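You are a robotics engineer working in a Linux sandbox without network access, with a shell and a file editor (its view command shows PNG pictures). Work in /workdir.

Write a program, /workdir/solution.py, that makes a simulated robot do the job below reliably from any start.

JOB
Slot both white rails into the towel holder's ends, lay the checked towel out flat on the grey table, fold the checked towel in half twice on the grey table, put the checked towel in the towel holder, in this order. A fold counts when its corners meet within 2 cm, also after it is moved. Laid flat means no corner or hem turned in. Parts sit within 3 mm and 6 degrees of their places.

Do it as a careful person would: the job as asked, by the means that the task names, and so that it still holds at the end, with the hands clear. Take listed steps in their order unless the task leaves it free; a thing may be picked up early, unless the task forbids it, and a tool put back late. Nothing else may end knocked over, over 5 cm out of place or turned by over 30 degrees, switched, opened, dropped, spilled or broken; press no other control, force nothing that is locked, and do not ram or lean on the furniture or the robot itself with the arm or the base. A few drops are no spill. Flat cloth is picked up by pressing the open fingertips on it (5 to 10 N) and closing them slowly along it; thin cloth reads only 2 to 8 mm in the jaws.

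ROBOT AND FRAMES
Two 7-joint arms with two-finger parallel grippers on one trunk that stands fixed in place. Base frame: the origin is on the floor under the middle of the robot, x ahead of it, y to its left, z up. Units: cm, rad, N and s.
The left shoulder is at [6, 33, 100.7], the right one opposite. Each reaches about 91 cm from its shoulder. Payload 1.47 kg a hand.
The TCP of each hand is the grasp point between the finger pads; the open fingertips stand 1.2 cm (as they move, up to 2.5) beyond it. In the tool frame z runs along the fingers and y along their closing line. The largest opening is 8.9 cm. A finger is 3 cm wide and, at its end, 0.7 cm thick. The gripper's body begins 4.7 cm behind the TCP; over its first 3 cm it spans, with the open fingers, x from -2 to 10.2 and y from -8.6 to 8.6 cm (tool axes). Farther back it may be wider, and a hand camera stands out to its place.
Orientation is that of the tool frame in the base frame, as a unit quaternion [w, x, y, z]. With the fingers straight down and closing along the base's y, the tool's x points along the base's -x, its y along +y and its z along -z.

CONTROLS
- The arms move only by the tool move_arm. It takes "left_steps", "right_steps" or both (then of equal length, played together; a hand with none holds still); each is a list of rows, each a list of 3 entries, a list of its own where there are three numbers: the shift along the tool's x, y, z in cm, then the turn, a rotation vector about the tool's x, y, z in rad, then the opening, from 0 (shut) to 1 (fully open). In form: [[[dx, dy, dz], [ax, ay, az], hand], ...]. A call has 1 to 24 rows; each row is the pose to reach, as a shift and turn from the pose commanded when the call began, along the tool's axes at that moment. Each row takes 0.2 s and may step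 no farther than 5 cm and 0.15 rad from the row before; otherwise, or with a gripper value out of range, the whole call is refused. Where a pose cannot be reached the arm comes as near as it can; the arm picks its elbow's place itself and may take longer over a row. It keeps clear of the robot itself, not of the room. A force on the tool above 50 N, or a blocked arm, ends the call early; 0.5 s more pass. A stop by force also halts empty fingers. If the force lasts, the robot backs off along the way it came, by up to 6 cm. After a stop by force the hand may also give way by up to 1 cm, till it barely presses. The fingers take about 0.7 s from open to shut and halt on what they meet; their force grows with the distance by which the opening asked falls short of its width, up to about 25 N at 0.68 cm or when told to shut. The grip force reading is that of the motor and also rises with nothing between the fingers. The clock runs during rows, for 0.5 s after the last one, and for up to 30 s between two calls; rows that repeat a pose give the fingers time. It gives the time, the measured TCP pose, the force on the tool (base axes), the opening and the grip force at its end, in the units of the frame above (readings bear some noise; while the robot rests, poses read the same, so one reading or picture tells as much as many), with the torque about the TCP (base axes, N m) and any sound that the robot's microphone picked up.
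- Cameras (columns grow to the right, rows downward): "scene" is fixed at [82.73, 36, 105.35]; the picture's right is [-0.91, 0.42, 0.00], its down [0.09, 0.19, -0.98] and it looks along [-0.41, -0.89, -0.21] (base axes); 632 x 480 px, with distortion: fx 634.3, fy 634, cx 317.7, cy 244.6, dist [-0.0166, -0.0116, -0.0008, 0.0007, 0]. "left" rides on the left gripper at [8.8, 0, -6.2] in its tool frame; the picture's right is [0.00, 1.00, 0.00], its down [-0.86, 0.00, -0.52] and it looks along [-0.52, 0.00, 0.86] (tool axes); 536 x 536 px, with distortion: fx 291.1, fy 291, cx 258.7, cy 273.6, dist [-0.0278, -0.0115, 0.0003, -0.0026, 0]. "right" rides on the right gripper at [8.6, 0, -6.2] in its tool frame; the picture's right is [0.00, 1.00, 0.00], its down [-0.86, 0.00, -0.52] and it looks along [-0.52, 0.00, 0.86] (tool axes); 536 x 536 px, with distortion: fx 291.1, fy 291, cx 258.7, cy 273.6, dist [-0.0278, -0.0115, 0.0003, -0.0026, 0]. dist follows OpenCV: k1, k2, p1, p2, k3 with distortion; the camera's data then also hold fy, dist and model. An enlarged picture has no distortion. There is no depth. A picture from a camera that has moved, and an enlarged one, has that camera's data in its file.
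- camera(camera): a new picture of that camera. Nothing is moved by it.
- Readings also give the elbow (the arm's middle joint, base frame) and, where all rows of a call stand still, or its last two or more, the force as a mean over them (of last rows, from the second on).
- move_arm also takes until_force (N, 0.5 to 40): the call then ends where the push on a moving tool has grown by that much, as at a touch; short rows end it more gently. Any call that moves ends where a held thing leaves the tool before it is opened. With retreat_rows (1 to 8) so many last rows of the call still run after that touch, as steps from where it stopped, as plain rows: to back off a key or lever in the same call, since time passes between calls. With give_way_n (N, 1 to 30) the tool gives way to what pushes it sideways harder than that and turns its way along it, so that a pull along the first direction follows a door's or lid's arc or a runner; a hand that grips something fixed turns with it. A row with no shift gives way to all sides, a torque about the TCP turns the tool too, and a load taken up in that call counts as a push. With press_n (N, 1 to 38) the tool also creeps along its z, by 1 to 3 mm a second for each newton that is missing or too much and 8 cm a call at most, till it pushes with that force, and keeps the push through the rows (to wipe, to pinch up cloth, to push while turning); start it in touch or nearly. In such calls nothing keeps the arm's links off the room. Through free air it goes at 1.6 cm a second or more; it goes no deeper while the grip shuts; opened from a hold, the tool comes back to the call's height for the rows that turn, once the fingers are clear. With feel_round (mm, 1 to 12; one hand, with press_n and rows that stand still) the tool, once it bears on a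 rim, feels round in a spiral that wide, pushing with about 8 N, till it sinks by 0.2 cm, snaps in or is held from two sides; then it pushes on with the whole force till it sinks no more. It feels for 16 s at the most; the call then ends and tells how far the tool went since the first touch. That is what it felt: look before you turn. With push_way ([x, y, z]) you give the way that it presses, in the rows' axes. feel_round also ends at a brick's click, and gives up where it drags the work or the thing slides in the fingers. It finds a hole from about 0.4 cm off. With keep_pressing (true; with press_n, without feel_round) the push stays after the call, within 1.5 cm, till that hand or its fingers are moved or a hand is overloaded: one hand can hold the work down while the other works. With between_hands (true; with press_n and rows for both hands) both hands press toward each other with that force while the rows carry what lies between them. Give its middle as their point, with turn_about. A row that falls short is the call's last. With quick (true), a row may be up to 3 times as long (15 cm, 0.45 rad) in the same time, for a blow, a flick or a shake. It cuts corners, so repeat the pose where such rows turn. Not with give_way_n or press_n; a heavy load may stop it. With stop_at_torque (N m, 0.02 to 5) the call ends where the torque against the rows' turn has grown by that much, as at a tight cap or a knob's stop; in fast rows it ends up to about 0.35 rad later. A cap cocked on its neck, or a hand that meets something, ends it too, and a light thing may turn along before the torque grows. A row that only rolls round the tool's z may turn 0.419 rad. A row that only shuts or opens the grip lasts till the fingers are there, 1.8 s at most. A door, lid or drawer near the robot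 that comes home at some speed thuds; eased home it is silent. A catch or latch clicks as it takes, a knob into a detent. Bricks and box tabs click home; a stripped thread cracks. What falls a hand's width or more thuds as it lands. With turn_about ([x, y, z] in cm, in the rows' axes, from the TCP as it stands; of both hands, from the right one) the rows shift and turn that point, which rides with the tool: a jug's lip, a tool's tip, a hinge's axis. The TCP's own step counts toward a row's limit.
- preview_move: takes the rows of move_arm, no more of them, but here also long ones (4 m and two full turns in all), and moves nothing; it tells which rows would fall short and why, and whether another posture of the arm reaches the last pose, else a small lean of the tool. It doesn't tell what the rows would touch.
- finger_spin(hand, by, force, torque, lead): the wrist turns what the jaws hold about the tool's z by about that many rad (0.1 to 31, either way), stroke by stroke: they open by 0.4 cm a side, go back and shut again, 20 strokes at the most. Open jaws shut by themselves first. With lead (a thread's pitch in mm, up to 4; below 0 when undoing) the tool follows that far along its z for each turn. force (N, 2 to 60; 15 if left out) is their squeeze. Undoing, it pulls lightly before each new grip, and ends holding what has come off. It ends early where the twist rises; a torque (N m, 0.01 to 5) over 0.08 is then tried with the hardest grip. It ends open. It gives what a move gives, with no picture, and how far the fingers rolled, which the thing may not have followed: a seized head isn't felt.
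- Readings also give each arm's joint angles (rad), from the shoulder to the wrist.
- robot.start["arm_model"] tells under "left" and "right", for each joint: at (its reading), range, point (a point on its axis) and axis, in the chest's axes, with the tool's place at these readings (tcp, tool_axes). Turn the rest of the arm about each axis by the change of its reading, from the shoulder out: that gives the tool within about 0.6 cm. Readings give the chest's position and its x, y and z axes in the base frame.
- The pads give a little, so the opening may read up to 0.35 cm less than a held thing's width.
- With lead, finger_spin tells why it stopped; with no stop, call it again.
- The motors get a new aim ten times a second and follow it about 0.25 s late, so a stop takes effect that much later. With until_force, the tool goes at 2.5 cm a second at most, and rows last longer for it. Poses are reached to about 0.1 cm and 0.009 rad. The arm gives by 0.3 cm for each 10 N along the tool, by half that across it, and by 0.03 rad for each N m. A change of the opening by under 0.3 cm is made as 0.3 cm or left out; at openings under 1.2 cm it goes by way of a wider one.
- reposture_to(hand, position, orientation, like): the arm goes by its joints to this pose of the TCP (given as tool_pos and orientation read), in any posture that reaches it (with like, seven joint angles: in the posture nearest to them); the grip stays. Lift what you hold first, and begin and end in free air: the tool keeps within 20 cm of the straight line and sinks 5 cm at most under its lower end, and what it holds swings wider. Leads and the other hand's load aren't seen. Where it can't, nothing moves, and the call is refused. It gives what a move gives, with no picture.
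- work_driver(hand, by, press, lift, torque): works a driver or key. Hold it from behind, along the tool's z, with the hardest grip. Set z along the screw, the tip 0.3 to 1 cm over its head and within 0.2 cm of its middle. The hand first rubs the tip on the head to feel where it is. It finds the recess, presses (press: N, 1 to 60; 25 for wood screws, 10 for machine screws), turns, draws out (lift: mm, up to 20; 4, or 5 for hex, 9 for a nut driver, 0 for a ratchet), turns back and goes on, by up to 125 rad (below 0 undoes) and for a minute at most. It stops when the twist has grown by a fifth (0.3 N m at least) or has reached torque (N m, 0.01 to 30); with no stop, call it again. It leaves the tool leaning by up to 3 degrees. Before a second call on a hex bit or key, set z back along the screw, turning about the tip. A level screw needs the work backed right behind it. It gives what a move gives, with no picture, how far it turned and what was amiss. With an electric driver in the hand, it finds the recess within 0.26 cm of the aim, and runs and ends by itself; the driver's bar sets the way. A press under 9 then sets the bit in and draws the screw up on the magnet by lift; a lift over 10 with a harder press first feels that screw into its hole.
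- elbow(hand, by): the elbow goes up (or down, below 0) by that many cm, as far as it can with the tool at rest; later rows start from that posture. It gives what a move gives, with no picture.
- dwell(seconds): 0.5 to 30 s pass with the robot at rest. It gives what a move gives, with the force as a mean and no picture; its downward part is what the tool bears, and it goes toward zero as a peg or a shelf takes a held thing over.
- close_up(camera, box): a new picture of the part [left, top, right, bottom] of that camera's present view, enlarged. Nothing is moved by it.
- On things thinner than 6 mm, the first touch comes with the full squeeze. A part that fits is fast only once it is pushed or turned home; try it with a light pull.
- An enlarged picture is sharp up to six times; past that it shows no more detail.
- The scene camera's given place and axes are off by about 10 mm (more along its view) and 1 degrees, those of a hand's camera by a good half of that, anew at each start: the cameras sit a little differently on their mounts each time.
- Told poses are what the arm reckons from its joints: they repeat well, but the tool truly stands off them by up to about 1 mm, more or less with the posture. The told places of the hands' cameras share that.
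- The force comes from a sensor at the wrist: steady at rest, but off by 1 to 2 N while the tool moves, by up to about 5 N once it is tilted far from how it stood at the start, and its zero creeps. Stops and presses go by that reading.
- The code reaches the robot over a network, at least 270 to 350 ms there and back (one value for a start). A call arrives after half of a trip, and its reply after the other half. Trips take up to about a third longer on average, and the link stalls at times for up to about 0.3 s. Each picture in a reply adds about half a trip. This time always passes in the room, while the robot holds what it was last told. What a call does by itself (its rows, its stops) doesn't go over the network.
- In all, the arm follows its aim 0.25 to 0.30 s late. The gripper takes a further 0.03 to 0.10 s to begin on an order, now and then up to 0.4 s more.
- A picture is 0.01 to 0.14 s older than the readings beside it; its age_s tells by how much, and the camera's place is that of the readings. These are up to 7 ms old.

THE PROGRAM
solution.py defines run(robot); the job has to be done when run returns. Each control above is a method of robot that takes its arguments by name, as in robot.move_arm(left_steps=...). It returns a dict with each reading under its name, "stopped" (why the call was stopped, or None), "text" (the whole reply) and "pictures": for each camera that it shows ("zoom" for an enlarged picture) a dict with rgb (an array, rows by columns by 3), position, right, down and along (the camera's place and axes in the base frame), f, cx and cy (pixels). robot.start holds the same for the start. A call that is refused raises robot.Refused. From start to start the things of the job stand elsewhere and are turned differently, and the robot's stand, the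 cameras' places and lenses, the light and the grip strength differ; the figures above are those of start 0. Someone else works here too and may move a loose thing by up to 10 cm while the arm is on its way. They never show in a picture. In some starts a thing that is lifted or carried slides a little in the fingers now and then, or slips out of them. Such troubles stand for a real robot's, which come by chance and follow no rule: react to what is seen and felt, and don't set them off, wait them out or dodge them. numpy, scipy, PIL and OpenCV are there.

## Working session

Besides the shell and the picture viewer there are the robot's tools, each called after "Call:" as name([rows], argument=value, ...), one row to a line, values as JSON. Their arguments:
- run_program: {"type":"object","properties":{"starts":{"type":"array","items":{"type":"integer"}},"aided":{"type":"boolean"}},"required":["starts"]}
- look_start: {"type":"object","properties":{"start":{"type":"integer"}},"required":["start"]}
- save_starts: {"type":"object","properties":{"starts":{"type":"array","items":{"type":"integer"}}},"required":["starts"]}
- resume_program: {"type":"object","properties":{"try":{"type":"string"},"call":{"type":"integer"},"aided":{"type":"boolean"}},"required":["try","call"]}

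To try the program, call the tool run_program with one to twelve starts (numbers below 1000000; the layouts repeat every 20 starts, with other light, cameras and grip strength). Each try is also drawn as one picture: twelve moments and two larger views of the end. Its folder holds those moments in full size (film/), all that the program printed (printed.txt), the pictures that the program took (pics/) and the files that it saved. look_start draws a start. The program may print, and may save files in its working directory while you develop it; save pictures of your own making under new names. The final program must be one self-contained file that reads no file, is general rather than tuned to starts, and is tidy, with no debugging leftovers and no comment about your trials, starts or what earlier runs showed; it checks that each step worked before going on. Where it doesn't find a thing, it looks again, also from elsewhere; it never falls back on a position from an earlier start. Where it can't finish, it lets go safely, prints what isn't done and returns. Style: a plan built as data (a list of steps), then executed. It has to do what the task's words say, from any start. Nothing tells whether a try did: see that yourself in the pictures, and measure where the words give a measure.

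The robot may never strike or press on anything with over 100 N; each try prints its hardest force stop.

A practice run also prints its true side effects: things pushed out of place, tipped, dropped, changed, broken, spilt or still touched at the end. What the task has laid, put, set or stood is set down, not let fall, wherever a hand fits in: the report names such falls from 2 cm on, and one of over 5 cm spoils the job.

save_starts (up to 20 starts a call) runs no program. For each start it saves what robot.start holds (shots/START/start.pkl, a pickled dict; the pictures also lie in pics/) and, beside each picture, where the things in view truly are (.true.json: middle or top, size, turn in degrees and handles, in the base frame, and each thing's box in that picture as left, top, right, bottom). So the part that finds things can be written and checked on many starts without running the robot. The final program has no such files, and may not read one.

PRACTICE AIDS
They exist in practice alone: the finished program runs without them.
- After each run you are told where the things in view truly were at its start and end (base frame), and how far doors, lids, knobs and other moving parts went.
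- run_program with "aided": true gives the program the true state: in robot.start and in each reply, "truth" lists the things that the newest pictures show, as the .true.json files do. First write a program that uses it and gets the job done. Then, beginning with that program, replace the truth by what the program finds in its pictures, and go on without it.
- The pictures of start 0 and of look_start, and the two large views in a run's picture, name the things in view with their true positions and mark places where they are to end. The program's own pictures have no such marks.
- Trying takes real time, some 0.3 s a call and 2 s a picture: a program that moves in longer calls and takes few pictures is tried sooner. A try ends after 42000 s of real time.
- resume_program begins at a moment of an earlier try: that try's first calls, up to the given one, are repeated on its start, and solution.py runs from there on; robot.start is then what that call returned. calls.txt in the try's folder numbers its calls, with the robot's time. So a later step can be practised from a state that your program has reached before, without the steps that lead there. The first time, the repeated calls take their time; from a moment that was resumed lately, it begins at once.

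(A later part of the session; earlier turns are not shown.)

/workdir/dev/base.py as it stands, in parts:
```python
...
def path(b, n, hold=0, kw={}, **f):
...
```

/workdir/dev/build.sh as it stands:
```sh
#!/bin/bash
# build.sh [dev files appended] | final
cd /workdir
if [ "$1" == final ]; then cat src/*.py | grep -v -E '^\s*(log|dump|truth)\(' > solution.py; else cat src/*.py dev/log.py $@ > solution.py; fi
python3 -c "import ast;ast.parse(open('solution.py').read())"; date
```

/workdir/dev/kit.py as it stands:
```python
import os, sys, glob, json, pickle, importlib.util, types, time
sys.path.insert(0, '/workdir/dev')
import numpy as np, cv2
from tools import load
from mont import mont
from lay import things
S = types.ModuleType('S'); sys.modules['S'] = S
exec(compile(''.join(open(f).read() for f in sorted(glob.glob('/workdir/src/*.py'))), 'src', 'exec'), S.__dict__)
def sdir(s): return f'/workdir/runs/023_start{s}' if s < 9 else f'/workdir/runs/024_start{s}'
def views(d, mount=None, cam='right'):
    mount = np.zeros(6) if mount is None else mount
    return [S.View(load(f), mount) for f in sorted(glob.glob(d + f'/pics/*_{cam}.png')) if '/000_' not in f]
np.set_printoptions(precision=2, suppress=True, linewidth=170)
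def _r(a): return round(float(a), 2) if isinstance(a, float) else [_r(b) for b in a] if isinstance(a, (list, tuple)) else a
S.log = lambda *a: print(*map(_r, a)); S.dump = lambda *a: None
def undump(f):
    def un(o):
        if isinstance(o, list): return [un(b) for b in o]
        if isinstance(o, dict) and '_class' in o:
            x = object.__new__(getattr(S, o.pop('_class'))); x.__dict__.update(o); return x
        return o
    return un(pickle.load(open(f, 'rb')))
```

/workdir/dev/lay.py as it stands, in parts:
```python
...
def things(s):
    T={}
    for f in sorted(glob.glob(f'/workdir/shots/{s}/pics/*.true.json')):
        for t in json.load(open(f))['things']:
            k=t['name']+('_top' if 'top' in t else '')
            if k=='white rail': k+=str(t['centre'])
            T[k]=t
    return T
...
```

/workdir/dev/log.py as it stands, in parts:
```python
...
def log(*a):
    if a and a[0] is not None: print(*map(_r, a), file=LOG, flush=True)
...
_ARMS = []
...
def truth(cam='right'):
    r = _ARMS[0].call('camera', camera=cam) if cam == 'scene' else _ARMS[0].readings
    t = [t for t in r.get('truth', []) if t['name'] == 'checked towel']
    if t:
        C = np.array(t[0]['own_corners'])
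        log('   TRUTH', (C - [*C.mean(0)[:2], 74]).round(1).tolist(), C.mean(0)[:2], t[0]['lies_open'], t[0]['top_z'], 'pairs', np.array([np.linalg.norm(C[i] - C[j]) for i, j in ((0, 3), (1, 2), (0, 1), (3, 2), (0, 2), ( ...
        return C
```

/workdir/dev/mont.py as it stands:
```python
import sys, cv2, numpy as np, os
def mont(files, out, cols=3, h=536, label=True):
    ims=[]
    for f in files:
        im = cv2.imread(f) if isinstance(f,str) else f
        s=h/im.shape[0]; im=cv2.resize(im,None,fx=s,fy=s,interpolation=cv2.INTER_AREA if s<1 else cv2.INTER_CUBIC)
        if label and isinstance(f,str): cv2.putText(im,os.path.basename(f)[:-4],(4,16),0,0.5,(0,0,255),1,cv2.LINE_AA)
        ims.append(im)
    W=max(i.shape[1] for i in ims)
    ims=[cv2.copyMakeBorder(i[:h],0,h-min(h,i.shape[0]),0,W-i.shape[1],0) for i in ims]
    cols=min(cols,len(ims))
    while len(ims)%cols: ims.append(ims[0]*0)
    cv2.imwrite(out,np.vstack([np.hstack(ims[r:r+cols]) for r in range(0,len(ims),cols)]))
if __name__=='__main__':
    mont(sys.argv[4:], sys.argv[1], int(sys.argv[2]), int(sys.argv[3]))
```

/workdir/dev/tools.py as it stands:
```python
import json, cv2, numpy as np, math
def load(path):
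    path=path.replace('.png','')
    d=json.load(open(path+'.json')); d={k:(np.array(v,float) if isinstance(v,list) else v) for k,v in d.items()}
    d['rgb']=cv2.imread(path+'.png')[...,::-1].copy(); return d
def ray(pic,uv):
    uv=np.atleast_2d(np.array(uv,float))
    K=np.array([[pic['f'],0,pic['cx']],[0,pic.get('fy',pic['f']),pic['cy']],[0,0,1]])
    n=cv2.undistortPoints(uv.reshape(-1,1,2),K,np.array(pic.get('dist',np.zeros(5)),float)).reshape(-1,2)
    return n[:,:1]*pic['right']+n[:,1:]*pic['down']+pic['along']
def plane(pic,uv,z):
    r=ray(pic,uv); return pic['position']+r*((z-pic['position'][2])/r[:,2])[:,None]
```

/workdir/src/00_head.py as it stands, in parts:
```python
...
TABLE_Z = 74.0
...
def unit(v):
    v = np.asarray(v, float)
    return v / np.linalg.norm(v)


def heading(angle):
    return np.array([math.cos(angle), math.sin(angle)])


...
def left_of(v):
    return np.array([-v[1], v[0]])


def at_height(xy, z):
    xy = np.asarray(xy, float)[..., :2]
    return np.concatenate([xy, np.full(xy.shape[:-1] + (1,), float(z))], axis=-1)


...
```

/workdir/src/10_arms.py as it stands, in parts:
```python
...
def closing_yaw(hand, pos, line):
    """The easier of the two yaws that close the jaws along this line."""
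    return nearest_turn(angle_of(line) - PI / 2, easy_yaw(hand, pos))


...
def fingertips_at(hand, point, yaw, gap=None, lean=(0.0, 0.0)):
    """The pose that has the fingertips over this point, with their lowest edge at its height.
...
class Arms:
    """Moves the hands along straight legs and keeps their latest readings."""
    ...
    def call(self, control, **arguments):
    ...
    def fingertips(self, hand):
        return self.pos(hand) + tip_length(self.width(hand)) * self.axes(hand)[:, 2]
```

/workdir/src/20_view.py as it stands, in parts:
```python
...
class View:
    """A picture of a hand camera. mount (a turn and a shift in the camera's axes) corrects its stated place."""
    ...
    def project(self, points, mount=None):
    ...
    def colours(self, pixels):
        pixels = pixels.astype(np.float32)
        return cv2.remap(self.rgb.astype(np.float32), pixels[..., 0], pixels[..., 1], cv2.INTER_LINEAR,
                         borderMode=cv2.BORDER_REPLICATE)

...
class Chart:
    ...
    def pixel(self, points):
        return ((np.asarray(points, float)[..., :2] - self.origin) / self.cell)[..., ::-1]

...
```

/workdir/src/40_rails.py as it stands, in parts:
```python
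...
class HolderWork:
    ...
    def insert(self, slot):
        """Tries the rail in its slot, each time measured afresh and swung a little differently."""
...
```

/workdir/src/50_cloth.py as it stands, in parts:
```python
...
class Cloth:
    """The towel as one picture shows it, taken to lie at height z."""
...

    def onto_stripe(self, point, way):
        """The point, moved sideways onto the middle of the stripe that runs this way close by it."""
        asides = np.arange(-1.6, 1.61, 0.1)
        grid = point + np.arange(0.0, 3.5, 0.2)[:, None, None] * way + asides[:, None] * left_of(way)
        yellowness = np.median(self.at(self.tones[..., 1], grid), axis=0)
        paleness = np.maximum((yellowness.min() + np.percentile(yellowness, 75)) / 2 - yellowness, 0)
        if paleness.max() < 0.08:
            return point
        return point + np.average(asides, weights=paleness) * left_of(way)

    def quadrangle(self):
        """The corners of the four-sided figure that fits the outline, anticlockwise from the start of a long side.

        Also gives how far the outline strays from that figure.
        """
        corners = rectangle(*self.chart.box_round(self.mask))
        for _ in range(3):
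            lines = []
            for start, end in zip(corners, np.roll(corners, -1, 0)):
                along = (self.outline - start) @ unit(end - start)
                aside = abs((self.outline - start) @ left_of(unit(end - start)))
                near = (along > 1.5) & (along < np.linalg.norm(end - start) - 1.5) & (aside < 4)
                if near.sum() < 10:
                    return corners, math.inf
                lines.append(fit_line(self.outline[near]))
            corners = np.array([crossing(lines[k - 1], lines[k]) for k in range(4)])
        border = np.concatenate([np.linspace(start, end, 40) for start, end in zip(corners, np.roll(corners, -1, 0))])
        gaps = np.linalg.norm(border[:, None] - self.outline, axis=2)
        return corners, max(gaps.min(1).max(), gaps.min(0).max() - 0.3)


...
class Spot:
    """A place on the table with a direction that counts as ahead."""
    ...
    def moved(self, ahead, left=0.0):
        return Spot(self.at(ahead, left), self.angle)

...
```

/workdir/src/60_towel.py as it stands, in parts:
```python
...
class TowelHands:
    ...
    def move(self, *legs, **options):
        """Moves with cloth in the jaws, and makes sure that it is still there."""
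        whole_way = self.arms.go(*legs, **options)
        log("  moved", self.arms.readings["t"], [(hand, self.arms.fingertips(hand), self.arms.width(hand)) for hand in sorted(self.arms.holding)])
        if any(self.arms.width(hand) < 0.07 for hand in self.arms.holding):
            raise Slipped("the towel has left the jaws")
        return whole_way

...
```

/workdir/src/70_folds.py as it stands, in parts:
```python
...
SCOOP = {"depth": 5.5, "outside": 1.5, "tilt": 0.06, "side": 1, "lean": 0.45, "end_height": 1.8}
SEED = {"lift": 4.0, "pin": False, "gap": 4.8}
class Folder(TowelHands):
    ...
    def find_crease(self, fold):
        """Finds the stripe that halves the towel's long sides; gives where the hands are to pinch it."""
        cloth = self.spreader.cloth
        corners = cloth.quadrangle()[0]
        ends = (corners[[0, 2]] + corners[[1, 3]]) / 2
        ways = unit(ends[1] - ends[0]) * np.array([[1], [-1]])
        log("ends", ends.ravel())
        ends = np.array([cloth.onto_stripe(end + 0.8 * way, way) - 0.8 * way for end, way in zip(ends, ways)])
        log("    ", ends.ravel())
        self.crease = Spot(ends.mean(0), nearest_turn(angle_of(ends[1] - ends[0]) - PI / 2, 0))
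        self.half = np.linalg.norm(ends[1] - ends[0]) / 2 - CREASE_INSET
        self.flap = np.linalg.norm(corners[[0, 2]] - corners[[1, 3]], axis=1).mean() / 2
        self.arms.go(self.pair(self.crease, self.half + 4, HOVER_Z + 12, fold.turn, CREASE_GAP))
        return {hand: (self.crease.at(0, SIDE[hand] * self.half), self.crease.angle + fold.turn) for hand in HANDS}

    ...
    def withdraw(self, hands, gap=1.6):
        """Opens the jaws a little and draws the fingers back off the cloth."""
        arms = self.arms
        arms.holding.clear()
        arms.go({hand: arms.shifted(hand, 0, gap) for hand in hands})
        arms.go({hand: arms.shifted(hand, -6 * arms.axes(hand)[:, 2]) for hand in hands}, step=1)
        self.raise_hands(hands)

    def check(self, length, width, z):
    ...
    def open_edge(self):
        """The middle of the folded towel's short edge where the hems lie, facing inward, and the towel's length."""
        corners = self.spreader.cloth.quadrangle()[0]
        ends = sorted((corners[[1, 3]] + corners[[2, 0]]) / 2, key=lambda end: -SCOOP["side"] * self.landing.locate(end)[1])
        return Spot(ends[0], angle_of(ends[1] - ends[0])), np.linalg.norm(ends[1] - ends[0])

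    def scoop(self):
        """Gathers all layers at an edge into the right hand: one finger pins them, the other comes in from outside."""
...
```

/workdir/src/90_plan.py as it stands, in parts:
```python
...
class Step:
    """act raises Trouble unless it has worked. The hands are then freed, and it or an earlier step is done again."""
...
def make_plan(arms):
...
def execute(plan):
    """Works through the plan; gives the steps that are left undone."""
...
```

```bash
cd /workdir/dev && cat > t20.py <<'E'
from kit import *
import re
ims=[]
for s in (102,103,107,108,112,113):
    d=f'/workdir/runs/039_start{s}'
    fs=sorted(glob.glob(d+'/dump_*_cloth.pkl'))
    for f in fs[-3:-1]:
        v,near=undump(f)
        z=S.CLOTH_Z if f==fs[-3] else 74.4
        try: c=S.Cloth(v,near,z)
        except Exception as e: print(e); continue
        q,stray=c.quadrangle()
        if not np.isfinite(stray): continue
        ends=(q[[0,2]]+q[[1,3]])/2
        ways=S.unit(ends[1]-ends[0])*np.array([[1],[-1]])
        e2=np.array([c.onto_stripe(e+0.8*w,w)-0.8*w for e,w in zip(ends,ways)])
        print(s,os.path.basename(f),np.linalg.norm(q-np.roll(q,-1,0),axis=1),round(stray,2),'shift',(e2-ends)@S.left_of(ways[0]))
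        px=v.project(S.at_height(c.chart.points,z)); im=np.ascontiguousarray(v.colours(px).astype(np.uint8))
        for e,col in ((ends,(255,0,0)),(e2,(0,0,255))):
            p=c.chart.pixel(e).round().astype(int)
            for k in p: cv2.circle(im,tuple(map(int,k)),2,col,-1)
        m=c.chart.pixel(c.centre).round().astype(int)
        ims.append(cv2.getRectSubPix(im,(440,440),(float(m[0]),float(m[1]))))
while len(ims)%4: ims.append(ims[0]*0)
cv2.imwrite('/workdir/tmp/m.png',np.vstack([np.hstack(ims[i:i+4]) for i in range(0,len(ims),4)])[...,::-1])
E
python3 t20.py
```

```text
102 dump_12_cloth.pkl [34.15 23.76 33.73 23.96] 1.0 shift [-0.85 -0.45]
102 dump_13_cloth.pkl [33.97 23.67 33.57 23.7 ] 1.03 shift [-0.84 -0.44]
103 dump_09_cloth.pkl [34.16 23.86 33.44 23.66] 1.03 shift [-0.72 -0.4 ]
103 dump_10_cloth.pkl [33.93 23.75 33.29 23.5 ] 0.81 shift [-0.71 -0.4 ]
107 dump_09_cloth.pkl [33.17 23.78 33.68 23.53] 0.44 shift [-0.54 -0.39]
107 dump_10_cloth.pkl [33.02 23.61 33.48 23.4 ] 0.4 shift [-0.52 -0.4 ]
108 dump_12_cloth.pkl [33.66 23.84 33.44 23.33] 1.62 shift [0.27 0.54]
108 dump_13_cloth.pkl [33.36 23.58 33.36 23.31] 0.54 shift [0.3  0.45]
112 dump_07_cloth.pkl [34.23 23.68 33.1  23.78] 1.05 shift [-0.01 -0.44]
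112 dump_08_cloth.pkl [33.99 23.43 32.93 23.71] 1.02 shift [-0.02 -0.43]
113 dump_04_cloth.pkl [45.78 14.38 31.82 15.04] 2.1 shift [ 1.51 -0.15]
```

View /workdir/tmp/m.png

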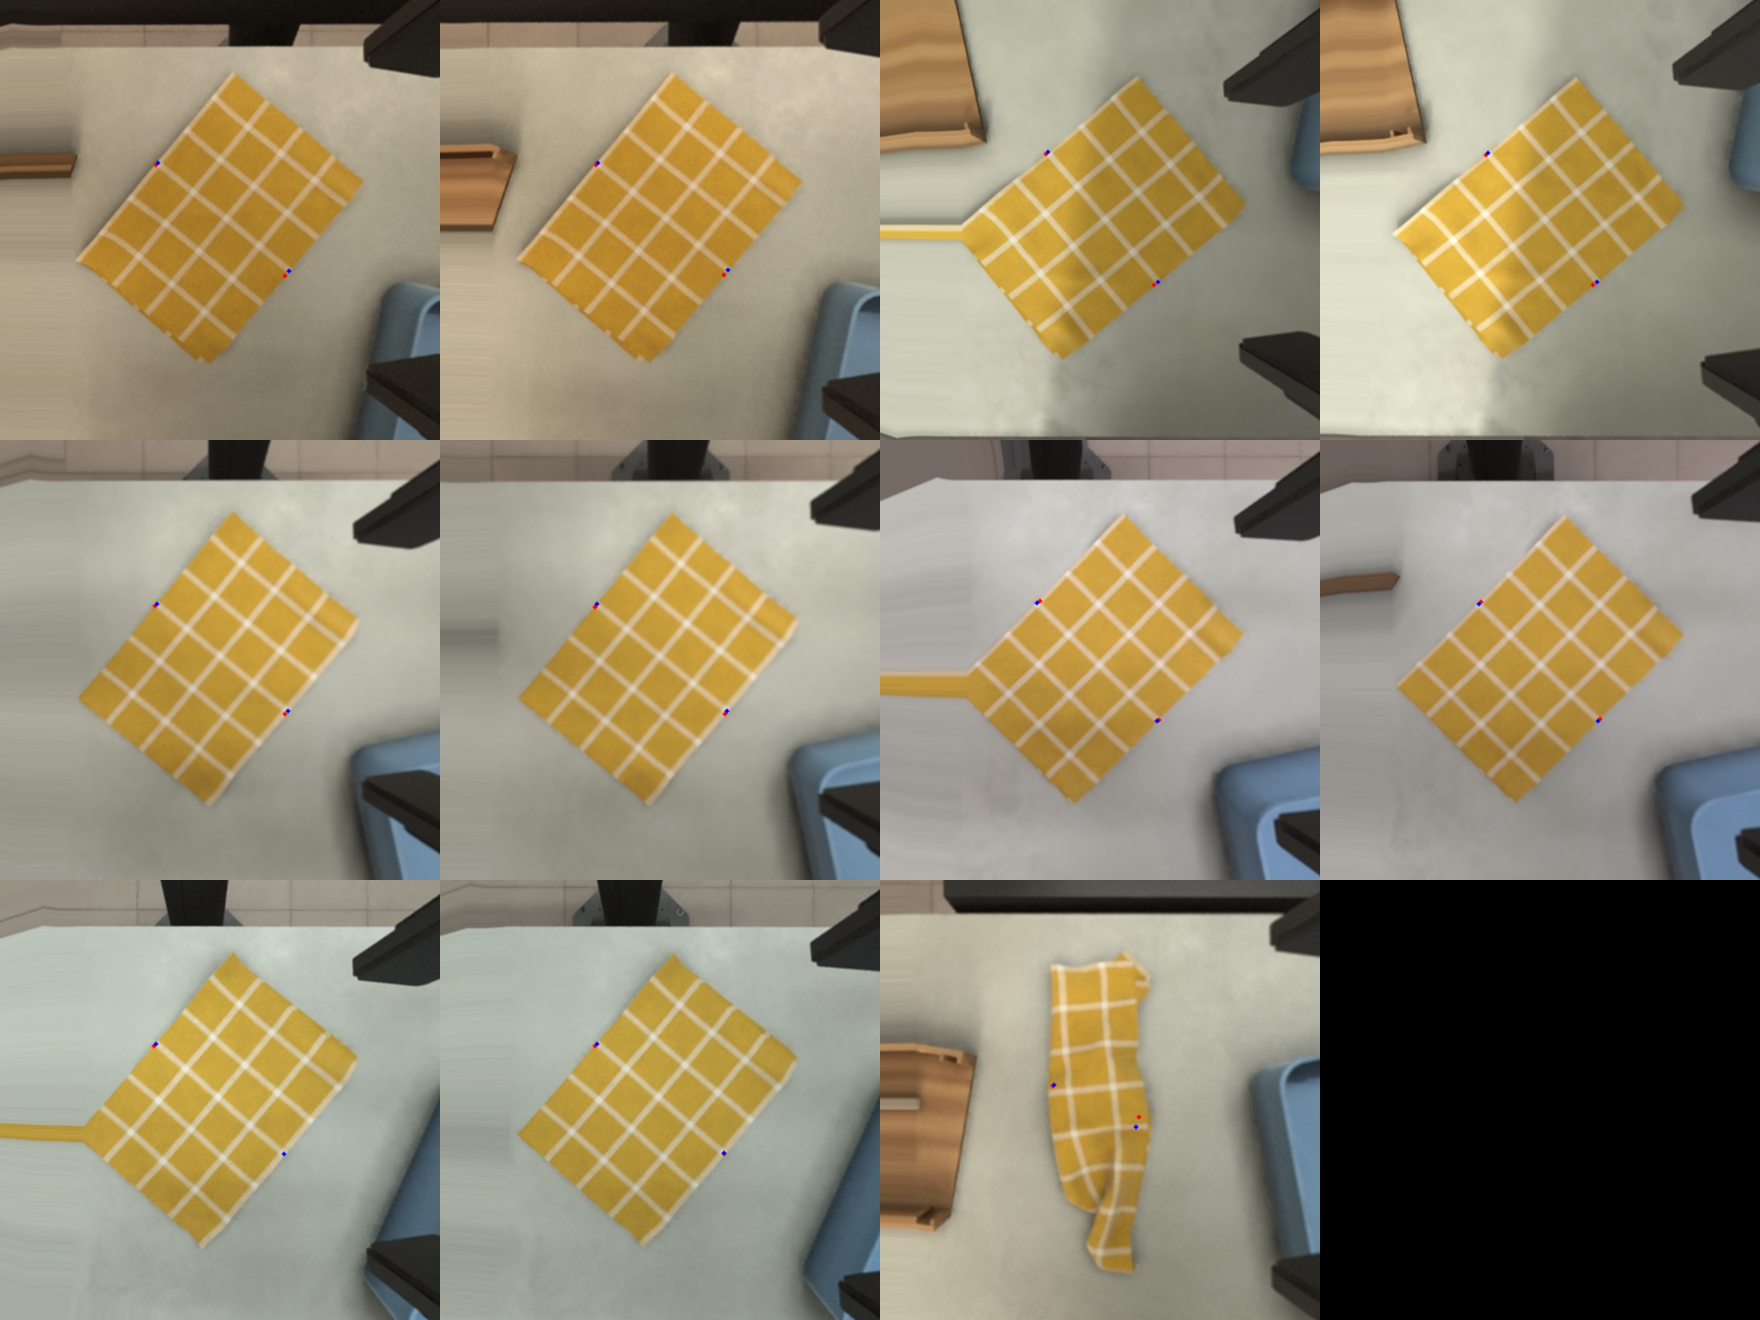

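```bash
cd /workdir && python3 - <<'E'
import re
p='src/50_cloth.py'; s=open(p).read()
a=s.index('    def onto_stripe'); b=s.index('    def quadrangle')
open(p,'w').write(s[:a]+s[b:])
p='src/70_folds.py'; s=open(p).read()
a=s.index('        ways = unit(ends[1]'); b=s.index('        self.crease = Spot(')
s=s[:a]+s[b:]
s=s.replace('''        """Finds the stripe that halves the towel's long sides; gives where the hands are to pinch it."""
        cloth = self.spreader.cloth
        corners = cloth.quadrangle()[0]
''','''        """Finds the line that halves the towel's long sides; gives where the hands are to pinch it."""
        corners = self.spreader.cloth.quadrangle()[0]
''')
open(p,'w').write(s)
E
cat dev/var.py | head -30; cat dev/mkstate.py; cat dev/h5.py; cat runs/039_start107/printed.txt | head; ls shots | head -30; nproc
```

```text
VAR = dict(w=5.2, lift=7, inset=2.2, pull=0.2)
"""mkstate.py RUN:t ... -> dev/states.py (states of earlier tries, keyed by time, for resume_program)"""
import sys, pickle, zlib, base64, numpy as np
def slim(o):
    if isinstance(o, dict):
        if o.get('_class') == 'Chart': return {k: v for k, v in o.items() if k != 'points'}
        return {k: slim(v) for k, v in o.items()}
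    if isinstance(o, list): return [slim(v) for v in o]
    if isinstance(o, np.ndarray) and o.size > 1000: return o.round(1).astype(np.float16)
    return o
out = {}
for a in sys.argv[1:]:
    run, t = a.split(':')
    out[float(t)] = (run, base64.b64encode(zlib.compress(pickle.dumps(slim(pickle.load(open(f'/workdir/runs/{run}/state_{float(t):06.1f}.pkl', 'rb')))), 9)).decode())
open('/workdir/dev/states.py', 'w').write('STATES = ' + repr(out) + '''
def resume(robot):
    import zlib, base64
    arms = Arms(robot); plan = make_plan(arms)
    run, blob = STATES[min(STATES, key=lambda t: abs(t - robot.start['t']))]
    restore(pickle.loads(zlib.decompress(base64.b64decode(blob))))
    table = _ARMS[3].table
    if table is not None:
        c = table.chart; c.points = c.origin + c.cell * np.moveaxis(np.indices((c.size, c.size)), 0, -1)
        table._to_anything, table._to_tall = table._to_anything.astype(float), table._to_tall.astype(float)
    return (int(run.split('start')[1]), plan, *_ARMS)
def own():
    return np.array([t for t in _ARMS[0].call('camera', camera='scene')['truth'] if t['name'] == 'checked towel'][0]['own_corners'])
''')
TOP = {107: (0, 1), 112: (0, 1), 102: (3, 2), 108: (3, 2), 103: (3, 2)}
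def run(robot):
    start, plan, arms, eye, work, sp, fo = resume(robot)
    fold = SECOND_FOLD
    crease, half, flap = fo.crease(fold)
    top = list(TOP[start]); low = [3 - k for k in top]
    def show(tag, hanging=False):
        C = own()
        out = arms.fingertips('left')[2] - C[:, 2] if hanging else np.array([abs(crease.locate(c)[0]) for c in C])
        side = np.array([crease.locate(c)[1] for c in C])
        print(tag, 'top', out[top], side[top], 'low-top', out[low] - out[top], 'side', side[low] - side[top], 'jaws', arms.width('left'), arms.width('right'), arms.force('left'), arms.force('right'))
    def shot(): arms.call('close_up', camera='left', box=[168, 280, 348, 460])
    print(start, VAR); w, lift, inset = VAR['w'], VAR['lift'], VAR['inset']
    yaw = crease.angle + fold.turn
    L, R = crease.at(0, half - inset), crease.at(0, -(half - fold.inset))
    arms.go(fo.pair(crease, half + 2, HOVER_Z + 12, fold.turn, w))
    arms.go({'left': fingertips_at('left', at_height(L, TABLE_Z + 4), yaw, w)})
    fo.pinch({'right': (R, yaw)}, 4.8, 5, least=0)
    arms.go({'left': fingertips_at('left', at_height(L, TABLE_Z + 0.4), yaw, w)}, step=1.2)
    arms.play([{'left': (arms.pos('left'), arms.axes('left'), w)}] * 3, press_n=7)
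    span = 2 * half - fold.inset - inset - 3
    fo.move(*[{'right': fingertips_at('right', at_height(R + (span - math.sqrt(span**2 - h**2) - VAR['pull'] * h / lift) * left_of(heading(crease.angle)), TABLE_Z + 0.3 + h), yaw, 0)} for h in np.linspace(0, lift, 5)[1:]], step=2)
    show('seeded'); shot()
    fo.work_jaws([w, *np.linspace(w, 2.6, 4), 2.6], {'left': (0, 0)}, press_n=7); shot()
    fo.work_jaws([2.6, 2.0, 1.4, 0.0], {'left': (0, 0)}, press_n=7); shot()
    arms.holding.add('left')
    show('pinched')
    drop = flap - w / 2
    fo.move(fo.pair(crease.moved(0, (fold.inset - inset) / 2), half - (inset + fold.inset) / 2, TABLE_Z + drop + 6, fold.turn), step=2.5, rest=2)
    show('hanging', True)
    pic = arms.call('camera', camera='scene')['pictures']['scene']
    u, v = View(pic, np.zeros(6)).project(arms.fingertips('left')[None])[0]
    v = min(v, 410); arms.call('close_up', camera='scene', box=[int(u - 60), int(v - 50), int(u + 60), int(v + 69)])
The rails are slotted, and the folded towel is in the holder.
0
1
10
11
12
13
14
15
16
17
18
19
2
3
4
5
6
7
8
9
2
```

```bash
cd /workdir && cat dev/lay.py && python3 - <<'E'
import json,glob
for s in range(20):
    t=json.load(open(glob.glob(f'/workdir/shots/{s}/pics/*scene*.true.json')[0]))
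    if s==0: print(t if isinstance(t,list) else t.keys())
E
```

```text
import json,glob,numpy as np,cv2,math
def things(s):
    T={}
    for f in sorted(glob.glob(f'/workdir/shots/{s}/pics/*.true.json')):
        for t in json.load(open(f))['things']:
            k=t['name']+('_top' if 'top' in t else '')
            if k=='white rail': k+=str(t['centre'])
            T[k]=t
    return T
def rect(c,sz,yaw):
    a=math.radians(yaw); R=np.array([[math.cos(a),-math.sin(a)],[math.sin(a),math.cos(a)]])
    return np.array(c[:2])+np.array([[1,1],[1,-1],[-1,-1],[-1,1]])*np.array(sz[:2])/2@R.T
if __name__=='__main__':
    ims=[]
    for s in range(20):
        T=things(s); im=np.full((230,340,3),255,np.uint8)
        px=lambda P:np.int32(np.stack([(70-np.atleast_2d(P)[:,1])*2,(115-np.atleast_2d(P)[:,0])*2],-1))
        for k,t in T.items():
            if 'size' in t: cv2.polylines(im,[px(rect(t.get('centre',t.get('top')),t['size'],t['yaw']))],True,(0,0,0) if 'table' in k else (0,80,160) if 'holder' in k else (200,100,0),1)
            elif 'corners' in t: cv2.polylines(im,[px(np.array(t['corners']))],True,(0,200,200),1)
        for y in (33,-33): cv2.circle(im,tuple(px([6,y])[0].tolist()),3,(0,0,255),-1); cv2.circle(im,tuple(px([6,y])[0].tolist()),144,(200,200,255),1)
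        cv2.putText(im,str(s),(3,14),0,.5,(0,0,255)); ims.append(im)
        print(s,[ (k,t.get('centre',t.get('top')),t.get('yaw')) for k,t in T.items() if 'rail' not in k and 'shirt' not in k and k!='towel holder_top'])
    cv2.imwrite('/workdir/tmp/m.png',np.vstack([np.hstack(ims[r:r+4]) for r in range(0,20,4)]))
dict_keys(['time_s', 'things'])
```

```bash
cd /workdir && python3 - <<'E'
import sys; sys.path.insert(0,'dev')
from lay import things
H={s:things(s)['towel holder']['centre'][:2] for s in range(20)}
open('dev/which.py','w').write('LAYOUTS = '+repr(H)+'''
def layout(robot):
    h = [t for t in robot.start['truth'] if t['name'] == 'towel holder' and 'centre' in t][0]['centre'][:2]
    return min(LAYOUTS, key=lambda k: math.dist(LAYOUTS[k], h))
''')
print(H)
E
cat > dev/h6.py <<'E'
def zoom_on(point, half=60):
    arms = _ARMS[0]
    pic = arms.robot.start['pictures']['scene']
    u, v = View(pic, np.zeros(6)).project(np.asarray(point, float)[None])[0]
    u, v = np.clip(u, half + 1, 630 - half), np.clip(v, half + 1, 478 - half)
    arms.call('close_up', camera='scene', box=[int(u - half), int(v - half), int(u + half), int(v + half)])
def mock_stow(fo, **var):
    arms = fo.arms
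    SCOOP.update(var); log('MOCK', SCOOP)
    fo.scoop()
    edge, length = fo.open_edge()
    turn, drop = closing_yaw("right", edge.centre, heading(edge.angle)) - edge.angle, length - SCOOP["depth"]
    def at(spot, z, lean=0.0):
        return {"right": fingertips_at("right", at_height(spot.centre, z), spot.angle + turn, 0.0, lean * heading(spot.angle))}
    fo.move(at(edge.moved(SCOOP["depth"] + 4), TABLE_Z + 9), at(edge.moved(length - 2), TABLE_Z + drop + 6), step=2)
    end = edge.moved(SCOOP["depth"])
    fo.move(at(end.moved(drop + 8), TABLE_Z + drop + 6), step=2.5, rest=3)
    truth('scene'); zoom_on(arms.fingertips('right') - [0, 0, 9], 120)
    fo.move(at(end.moved(drop + 7), TABLE_Z + drop + 3.2), at(end.moved(drop - 4), TABLE_Z + drop - 2, SCOOP["lean"] / 3),
            at(end.moved(3), TABLE_Z + SCOOP["end_height"] + 2, SCOOP["lean"]), at(end, TABLE_Z + SCOOP["end_height"], SCOOP["lean"]), step=2)
    truth('scene')
    fo.withdraw(["right"], 2.5)
    fo.check(99, 99, TABLE_Z + 0.8)
def run(robot):
    k = layout(robot)
    SEED.update([dict(lift=4, pin=False, gap=4.8), dict(lift=7, pin=True, gap=4.8), dict(lift=7, pin=False, gap=5.6)][k % 3])
    log('VARIANT', k, SEED)
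    arms = Arms(robot)
    plan = [replace(s, tries=min(s.tries, 2)) for s in make_plan(arms) if 'rail' not in s.name and 'holder again' not in s.name]
    plan = [replace(s, tries=1) if 'fold' in s.name or 'new middle' in s.name else s for s in plan]
    fo = _ARMS[4]
    plan = plan[:[s.name for s in plan].index('take up the folded towel')] + [
        Step('mock closed', partial(mock_stow, fo, side=-1, depth=(4.4, 5.5)[k % 2]), partial(park, arms), None, 1),
        Step('mock hem', partial(mock_stow, fo, side=1, depth=(4.4, 5.5)[k // 2 % 2]), partial(park, arms), None, 1)]
    print([s.name for s in execute(plan)])
E
bash dev/build.sh dev/which.py dev/h6.py && python3 dev/undef.py
```

```text
{0: [51.0, -52.3], 1: [42.1, -55.4], 2: [44.4, -49.7], 3: [49.5, -47.7], 4: [43.1, -46.6], 5: [48.4, -42.4], 6: [47.6, -45.7], 7: [59.2, -48.1], 8: [55.4, -29.6], 9: [41.6, -49.0], 10: [56.8, -55.3], 11: [55.1, -57.5], 12: [48.4, -33.4], 13: [47.0, -60.3], 14: [48.7, -38.6], 15: [56.2, -51.6], 16: [44.7, -53.3], 17: [52.0, -41.1], 18: [50.9, -49.9], 19: [47.1, -39.7]}
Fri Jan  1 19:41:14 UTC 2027
undefined set()
unused {'restore', 'can_go'}
unknown attrs set()
```

Call:
run_program(starts=[120,121,123,125,126,129,130,131,133,134,137,139], aided=true)

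```text
start 120: the program ran to its end; ended at 603 s after 240 calls; force stops 0; side effects: none; picture: runs/050_start120/film.png
truly, at the start (base frame, cm): towel holder middle [51.0, -52.3, 76.5], turned -93.0 degrees; white rail middle [51.2, -48.7, 76.9], turned -3.0 degrees; white rail middle [50.8, -55.9, 76.9], turned -3.0 degrees; checked towel middle [56.0, -15.2, 76.3], its own corners [[46.2, -16.8, 74.1], [52.9, -24.6, 74.9], [69.2, -6.7, 74.1], [50.2, -18.6, 78.7]], 18% lying open; grey table top [68.5, -28.0, 74.0], turned 90.0 degrees; towel holder top [51.0, -52.3, 74.8], turned -93.0 degrees; laundry tub middle [60.1, 22.3, 78.2], turned -87.0 degrees
truly, at the end (base frame, cm): towel holder middle [50.3, -54.7, 76.5], turned -91.0 degrees; white rail middle [50.4, -51.1, 76.9], turned -1.0 degrees; white rail middle [50.2, -58.3, 76.9], turned -1.0 degrees; checked towel middle [46.2, -12.9, 74.9], its own corners [[59.1, -4.9, 74.7], [45.5, -15.3, 74.1], [59.4, -5.6, 74.1], [59.4, -5.0, 74.2]], 26% lying open; grey table top [68.5, -28.0, 74.0], turned 90.0 degrees; laundry tub middle [60.1, 23.1, 78.2], turned -89.0 degrees
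[]

start 121: the program ran to its end; ended at 493 s after 184 calls; force stops 0; side effects: none; picture: runs/050_start121/film.png
truly, at the start (base frame, cm): towel holder middle [42.1, -55.4, 76.5], turned 78.0 degrees; white rail middle [41.3, -58.9, 76.9], turned 168.0 degrees; white rail middle [42.8, -51.9, 76.9], turned 168.0 degrees; checked towel middle [46.0, -20.2, 76.3], its own corners [[36.2, -21.8, 74.1], [42.9, -29.6, 74.9], [59.2, -11.7, 74.1], [40.2, -23.6, 78.7]], 18% lying open; grey table top [58.5, -33.0, 74.0], turned 90.0 degrees; laundry tub middle [48.2, 17.4, 78.2], turned -79.0 degrees
truly, at the end (base frame, cm): towel holder middle [42.1, -55.4, 76.5], turned 78.0 degrees; white rail middle [41.3, -58.9, 76.9], turned 168.0 degrees; white rail middle [42.8, -51.9, 76.9], turned 168.0 degrees; checked towel middle [58.3, -15.6, 75.4], its own corners [[44.0, -13.2, 74.1], [53.0, -24.7, 75.7], [50.7, -21.9, 76.9], [45.9, -13.9, 74.2]], 22% lying open; grey table top [58.5, -33.0, 74.0], turned 90.0 degrees; towel holder top [42.1, -55.4, 74.8], turned 78.0 degrees; laundry tub middle [48.2, 17.4, 78.2], turned -79.0 degrees
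Could not fold it in half: left hand out of reach, approached as far as the arm can: row 13 (row 13: the arm would meet the other arm; short by 1.7 cm and 0.035 rad).
['fold it in half', 'see that the first fold meets', 'pinch its new middle', 'fold it in half again', 'see that the second fold meets', 'mock closed', 'mock hem']

start 123: the program ran to its end; ended at 410 s after 156 calls; force stops 0; side effects: none; picture: runs/050_start123/film.png
truly, at the start (base frame, cm): towel holder middle [49.5, -47.7, 76.5], turned 12.0 degrees; white rail middle [45.9, -48.4, 76.9], turned 102.0 degrees; white rail middle [53.0, -46.9, 76.9], turned 102.0 degrees; checked towel middle [46.0, -10.2, 76.3], its own corners [[36.2, -11.8, 74.1], [42.9, -19.6, 74.9], [59.2, -1.7, 74.1], [40.2, -13.6, 78.7]], 18% lying open; grey table top [58.5, -23.0, 74.0], turned 90.0 degrees; towel holder top [49.5, -47.7, 74.8], turned 12.0 degrees; laundry tub middle [49.3, 24.9, 78.2], turned -104.0 degrees
truly, at the end (base frame, cm): towel holder middle [49.5, -47.7, 76.5], turned 12.0 degrees; white rail middle [45.9, -48.4, 76.9], turned 102.0 degrees; white rail middle [53.0, -46.9, 76.9], turned 102.0 degrees; checked towel middle [37.0, -7.2, 74.8], its own corners [[50.1, -1.9, 74.7], [44.2, -3.8, 74.1], [49.6, -3.1, 74.1], [49.9, -1.5, 74.1]], 26% lying open; grey table top [58.5, -23.0, 74.0], turned 90.0 degrees; towel holder top [49.5, -47.7, 74.8], turned 12.0 degrees; laundry tub middle [49.3, 24.9, 78.2], turned -104.0 degrees
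[]

start 125: the program ran to its end; ended at 419 s after 159 calls; force stops 0; side effects: none; picture: runs/050_start125/film.png
truly, at the start (base frame, cm): towel holder middle [48.4, -42.5, 76.5], turned 83.0 degrees; white rail middle [47.9, -46.0, 76.9], turned 173.0 degrees; white rail middle [48.8, -38.9, 76.9], turned 173.0 degrees; checked towel middle [56.0, -10.2, 76.3], its own corners [[46.2, -11.8, 74.1], [52.9, -19.6, 74.9], [69.2, -1.7, 74.1], [50.2, -13.6, 78.7]], 18% lying open; grey table top [68.5, -23.0, 74.0], turned 90.0 degrees; towel holder top [48.4, -42.5, 74.8], turned 83.0 degrees
truly, at the end (base frame, cm): towel holder middle [47.5, -44.7, 76.5], turned 84.0 degrees; white rail middle [47.1, -48.2, 76.9], turned 174.0 degrees; white rail middle [47.9, -41.1, 76.9], turned 174.0 degrees; checked towel middle [47.5, -3.4, 75.2], its own corners [[60.5, 4.1, 74.5], [47.1, -3.6, 74.6], [60.2, 2.4, 74.1], [60.5, 4.6, 74.1]], 25% lying open; grey table top [68.5, -23.0, 74.0], turned 90.0 degrees; towel holder top [47.5, -44.7, 74.8], turned 84.0 degrees; laundry tub middle [70.9, 23.9, 78.2], turned -114.0 degrees
[]

start 126: the program ran to its end; ended at 340 s after 113 calls; force stops 0; side effects: none; picture: runs/050_start126/film.png
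truly, at the start (base frame, cm): towel holder middle [47.6, -45.7, 76.5], turned 161.0 degrees; white rail middle [51.0, -46.9, 76.9], turned -109.0 degrees; white rail middle [44.2, -44.5, 76.9], turned -109.0 degrees; checked towel middle [46.0, -10.2, 76.3], its own corners [[36.2, -11.8, 74.1], [42.9, -19.6, 74.9], [59.2, -1.7, 74.1], [40.2, -13.6, 78.7]], 18% lying open; grey table top [58.5, -23.0, 74.0], turned 90.0 degrees; towel holder top [47.6, -45.7, 74.8], turned 161.0 degrees; laundry tub middle [58.3, 28.5, 78.2], turned -65.0 degrees
truly, at the end (base frame, cm): towel holder middle [47.6, -45.7, 76.5], turned 161.0 degrees; white rail middle [51.0, -46.9, 76.9], turned -109.0 degrees; white rail middle [44.2, -44.5, 76.9], turned -109.0 degrees; checked towel middle [46.3, -7.1, 75.5], its own corners [[22.5, -3.3, 74.1], [30.2, -12.5, 74.5], [70.9, -9.9, 74.1], [45.2, -13.2, 77.5]], 30% lying open; grey table top [58.5, -23.0, 74.0], turned 90.0 degrees; towel holder top [47.6, -45.7, 74.8], turned 161.0 degrees; laundry tub middle [58.3, 28.5, 78.2], turned -65.0 degrees
Could not lay it down by a hem: no corner lies beside the held one.
Could not hang the towel by a corner: the towel does not hang to its full length.
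Could not lay it down by a hem: the towel has left the jaws.
['lay it down by a hem', 'lay the towel flat', 'pinch its middle', 'fold it in half', 'see that the first fold meets', 'pinch its new middle', 'fold it in half again', 'see that the second fold meets', 'mock closed', 'mock hem']

start 129: the program ran to its end; ended at 330 s after 114 calls; force stops 0; side effects: none; picture: runs/050_start129/film.png
truly, at the start (base frame, cm): towel holder middle [41.6, -49.0, 76.5], turned -24.0 degrees; white rail middle [38.3, -47.6, 76.9], turned 66.0 degrees; white rail middle [44.9, -50.5, 76.9], turned 66.0 degrees; checked towel middle [46.0, -10.1, 76.3], its own corners [[36.2, -11.8, 74.1], [42.9, -19.6, 74.9], [59.2, -1.7, 74.1], [40.2, -13.6, 78.7]], 18% lying open; grey table top [58.5, -23.0, 74.0], turned 90.0 degrees; towel holder top [41.6, -49.0, 74.8], turned -24.0 degrees; laundry tub middle [59.1, 25.7, 78.2], turned -87.0 degrees
truly, at the end (base frame, cm): towel holder middle [41.6, -49.0, 76.5], turned -24.0 degrees; white rail middle [38.3, -47.6, 76.9], turned 66.0 degrees; white rail middle [44.9, -50.5, 76.9], turned 66.0 degrees; checked towel middle [52.0, -4.7, 75.1], its own corners [[32.0, -6.3, 74.7], [34.9, 3.7, 74.5], [60.8, -11.5, 74.2], [59.8, -10.0, 75.0]], 40% lying open; grey table top [58.5, -23.0, 74.0], turned 90.0 degrees; towel holder top [41.6, -49.0, 74.8], turned -24.0 degrees; laundry tub middle [59.1, 25.7, 78.2], turned -87.0 degrees
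Could not lay it down by a hem: no corner lies beside the held one.
Could not hang the towel by a corner: the towel does not hang to its full length.
Could not lay it down by a hem: no corner lies beside the held one.
['lay it down by a hem', 'lay the towel flat', 'pinch its middle', 'fold it in half', 'see that the first fold meets', 'pinch its new middle', 'fold it in half again', 'see that the second fold meets', 'mock closed', 'mock hem']

start 130: the program ran to its end; ended at 333 s after 125 calls; force stops 0; side effects: none; picture: runs/050_start130/film.png
truly, at the start (base frame, cm): towel holder middle [56.8, -55.3, 76.5], turned -102.0 degrees; white rail middle [57.5, -51.8, 76.9], turned -12.0 degrees; white rail middle [56.0, -58.8, 76.9], turned -12.0 degrees; checked towel middle [51.0, -20.1, 76.3], its own corners [[41.2, -21.8, 74.1], [47.9, -29.6, 74.9], [64.2, -11.7, 74.1], [45.2, -23.6, 78.7]], 18% lying open; grey table top [63.5, -33.0, 74.0], turned 90.0 degrees; towel holder top [56.8, -55.3, 74.8], turned -102.0 degrees; laundry tub middle [76.2, 19.5, 78.2], turned -111.0 degrees
truly, at the end (base frame, cm): towel holder middle [56.8, -55.3, 76.5], turned -102.0 degrees; white rail middle [57.5, -51.8, 76.9], turned -12.0 degrees; white rail middle [56.0, -58.8, 76.9], turned -12.0 degrees; checked towel middle [43.9, -6.7, 75.2], its own corners [[55.7, 4.1, 74.4], [54.9, 3.7, 74.1], [51.1, -9.5, 74.1], [53.6, -16.5, 74.1]], 31% lying open; grey table top [63.5, -33.0, 74.0], turned 90.0 degrees
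Could not see that the second fold meets: the towel's corners do not meet.
['see that the second fold meets', 'mock closed', 'mock hem']

start 131: the program ran to its end; ended at 381 s after 155 calls; force stops 0; side effects: none; picture: runs/050_start131/film.png
truly, at the start (base frame, cm): towel holder middle [55.1, -57.5, 76.5], turned 88.0 degrees; white rail middle [54.9, -61.1, 76.9], turned 178.0 degrees; white rail middle [55.2, -53.9, 76.9], turned 178.0 degrees; checked towel middle [56.0, -20.2, 76.3], its own corners [[46.2, -21.8, 74.1], [52.9, -29.6, 74.9], [69.2, -11.7, 74.1], [50.2, -23.6, 78.7]], 18% lying open; grey table top [68.5, -33.0, 74.0], turned 90.0 degrees; towel holder top [55.1, -57.5, 74.8], turned 88.0 degrees
truly, at the end (base frame, cm): towel holder middle [55.1, -57.5, 76.5], turned 88.0 degrees; white rail middle [54.9, -61.1, 76.9], turned 178.0 degrees; white rail middle [55.2, -53.9, 76.9], turned 178.0 degrees; checked towel middle [48.1, -13.2, 74.7], its own corners [[60.9, -5.9, 74.4], [55.9, -6.9, 74.1], [60.0, -8.0, 74.1], [60.6, -5.6, 74.1]], 27% lying open; grey table top [68.5, -33.0, 74.0], turned 90.0 degrees; towel holder top [55.1, -57.5, 74.8], turned 88.0 degrees
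[]

start 133: the program ran to its end; ended at 339 s after 120 calls; force stops 0; side effects: none; picture: runs/050_start133/film.png
truly, at the start (base frame, cm): towel holder middle [47.0, -60.3, 76.5], turned 171.0 degrees; white rail middle [50.6, -60.9, 76.9], turned -99.0 degrees; white rail middle [43.5, -59.7, 76.9], turned -99.0 degrees; checked towel middle [46.0, -25.1, 76.3], its own corners [[36.2, -26.8, 74.1], [42.9, -34.6, 74.9], [59.2, -16.7, 74.1], [40.2, -28.6, 78.7]], 18% lying open; grey table top [58.5, -38.0, 74.0], turned 90.0 degrees; towel holder top [47.0, -60.3, 74.8], turned 171.0 degrees; laundry tub middle [54.3, 8.7, 78.2], turned -79.0 degrees
truly, at the end (base frame, cm): towel holder middle [47.0, -60.3, 76.5], turned 171.0 degrees; white rail middle [50.6, -60.9, 76.9], turned -99.0 degrees; white rail middle [43.5, -59.7, 76.9], turned -99.0 degrees; checked towel middle [69.1, -25.6, 75.9], its own corners [[59.1, -25.4, 74.5], [62.8, -23.5, 74.1], [60.5, -22.4, 74.1], [59.6, -23.5, 74.3]], 14% lying open; grey table top [58.5, -38.0, 74.0], turned 90.0 degrees; towel holder top [47.0, -60.3, 74.8], turned 171.0 degrees; laundry tub middle [54.3, 8.7, 78.2], turned -79.0 degrees
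Could not pinch its new middle: stopped in row 17 (left hand): the arm was blocked; the commanded pose is now the measured one.
['pinch its new middle', 'fold it in half again', 'see that the second fold meets', 'mock closed', 'mock hem']

start 134: the program ran to its end; ended at 578 s after 189 calls; force stops 0; side effects: none; picture: runs/050_start134/film.png
truly, at the start (base frame, cm): towel holder middle [48.7, -38.6, 76.5], turned -19.0 degrees; white rail middle [45.3, -37.4, 76.9], turned 71.0 degrees; white rail middle [52.1, -39.8, 76.9], turned 71.0 degrees; checked towel middle [51.0, -5.1, 76.3], its own corners [[41.2, -6.8, 74.1], [47.9, -14.6, 74.9], [64.2, 3.3, 74.1], [45.2, -8.6, 78.7]], 18% lying open; grey table top [63.5, -18.0, 74.0], turned 90.0 degrees; towel holder top [48.7, -38.6, 74.8], turned -19.0 degrees; teal t-shirt middle [65.6, -76.8, 77.6], its own corners (two of the hem, then the upper outer ends) [[67.0, -85.0, 74.6], [65.2, -78.1, 74.5], [76.0, -72.1, 74.5], [58.2, -82.5, 74.5]], the middle of its top edge [68.1, -69.0, 75.0], 19% lying open
truly, at the end (base frame, cm): towel holder middle [48.7, -38.6, 76.5], turned -19.0 degrees; white rail middle [45.3, -37.4, 76.9], turned 71.0 degrees; white rail middle [52.1, -39.8, 76.9], turned 71.0 degrees; checked towel middle [45.9, 7.4, 74.9], its own corners [[53.4, 17.2, 74.1], [62.2, -8.3, 74.4], [43.0, -7.1, 74.5], [43.6, 18.8, 74.4]], 49% lying open; grey table top [63.5, -18.0, 74.0], turned 90.0 degrees; towel holder top [48.7, -38.6, 74.8], turned -19.0 degrees
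Could not lay it down by a hem: no corner lies beside the held one.
Could not hang the towel by a corner: the towel does not hang to its full length.
Could not lay the towel flat: the towel's far end does not lie open.
Could not lay the towel flat: the towel's far end does not lie open.
['lay the towel flat', 'pinch its middle', 'fold it in half', 'see that the first fold meets', 'pinch its new middle', 'fold it in half again', 'see that the second fold meets', 'mock closed', 'mock hem']

start 137: the program ran to its end; ended at 277 s after 101 calls; force stops 0; side effects: none; picture: runs/050_start137/film.png
truly, at the start (base frame, cm): towel holder middle [52.0, -41.1, 76.5], turned 90.0 degrees; white rail middle [52.0, -44.7, 76.9], turned -180.0 degrees; white rail middle [51.9, -37.5, 76.9], turned -180.0 degrees; checked towel middle [46.0, -5.1, 76.3], its own corners [[36.2, -6.8, 74.1], [42.9, -14.6, 74.9], [59.2, 3.3, 74.1], [40.2, -8.6, 78.7]], 18% lying open; grey table top [58.5, -18.0, 74.0], turned 90.0 degrees; towel holder top [52.0, -41.1, 74.8], turned 90.0 degrees; laundry tub middle [52.3, 28.8, 78.2], turned -66.0 degrees; teal t-shirt middle [60.6, -76.8, 77.6], its own corners (two of the hem, then the upper outer ends) [[62.0, -85.0, 74.6], [60.2, -78.1, 74.5], [71.0, -72.1, 74.5], [53.2, -82.5, 74.5]], the middle of its top edge [63.1, -69.0, 75.0], 19% lying open; laundry tub middle [61.5, -77.6, 78.2], turned -90.0 degrees
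truly, at the end (base frame, cm): towel holder middle [52.0, -41.1, 76.5], turned 90.0 degrees; white rail middle [52.0, -44.7, 76.9], turned -180.0 degrees; white rail middle [51.9, -37.5, 76.9], turned -180.0 degrees; checked towel middle [55.8, -7.1, 74.9], its own corners [[38.0, -5.3, 74.3], [49.8, -5.7, 76.4], [48.3, -6.3, 75.2], [47.5, -6.9, 74.1]], 27% lying open; grey table top [58.5, -18.0, 74.0], turned 90.0 degrees; laundry tub middle [52.3, 28.8, 78.2], turned -66.0 degrees
Could not fold it in half: right hand out of reach, approached as far as the arm can: row 5 (row 5: joint 5 at its end (1 is at the shoulder); short by 0.6 cm and 0.07 rad).
['fold it in half', 'see that the first fold meets', 'pinch its new middle', 'fold it in half again', 'see that the second fold meets', 'mock closed', 'mock hem']

start 139: the program ran to its end; ended at 489 s after 196 calls; force stops 0; side effects: none; picture: runs/050_start139/film.png
truly, at the start (base frame, cm): towel holder middle [47.1, -39.7, 76.5], turned -130.0 degrees; white rail middle [49.5, -36.9, 76.9], turned -40.0 degrees; white rail middle [44.8, -42.4, 76.9], turned -40.0 degrees; checked towel middle [51.0, -5.1, 76.3], its own corners [[41.2, -6.8, 74.1], [47.9, -14.6, 74.9], [64.2, 3.3, 74.1], [45.2, -8.6, 78.7]], 18% lying open; grey table top [63.5, -18.0, 74.0], turned 90.0 degrees; towel holder top [47.1, -39.7, 74.8], turned -130.0 degrees; laundry tub middle [58.5, 35.0, 78.2], turned -79.0 degrees
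truly, at the end (base frame, cm): towel holder middle [45.9, -41.0, 76.5], turned -131.0 degrees; white rail middle [48.3, -38.2, 76.9], turned -41.0 degrees; white rail middle [43.6, -43.6, 76.9], turned -41.0 degrees; checked towel middle [44.1, -4.5, 75.1], its own corners [[51.4, -6.4, 74.1], [51.8, -1.4, 74.1], [55.0, 5.5, 74.1], [55.5, 4.0, 74.5]], 28% lying open; grey table top [63.5, -18.0, 74.0], turned 90.0 degrees; laundry tub middle [58.5, 35.0, 78.2], turned -79.0 degrees
Could not fold it in half again: left hand out of reach, approached as far as the arm can: row 2 (row 2: joint 1, 7 at its end (1 is at the shoulder); short by 1.2 cm and 0.017 rad).
['fold it in half again', 'see that the second fold meets', 'mock closed', 'mock hem']
```

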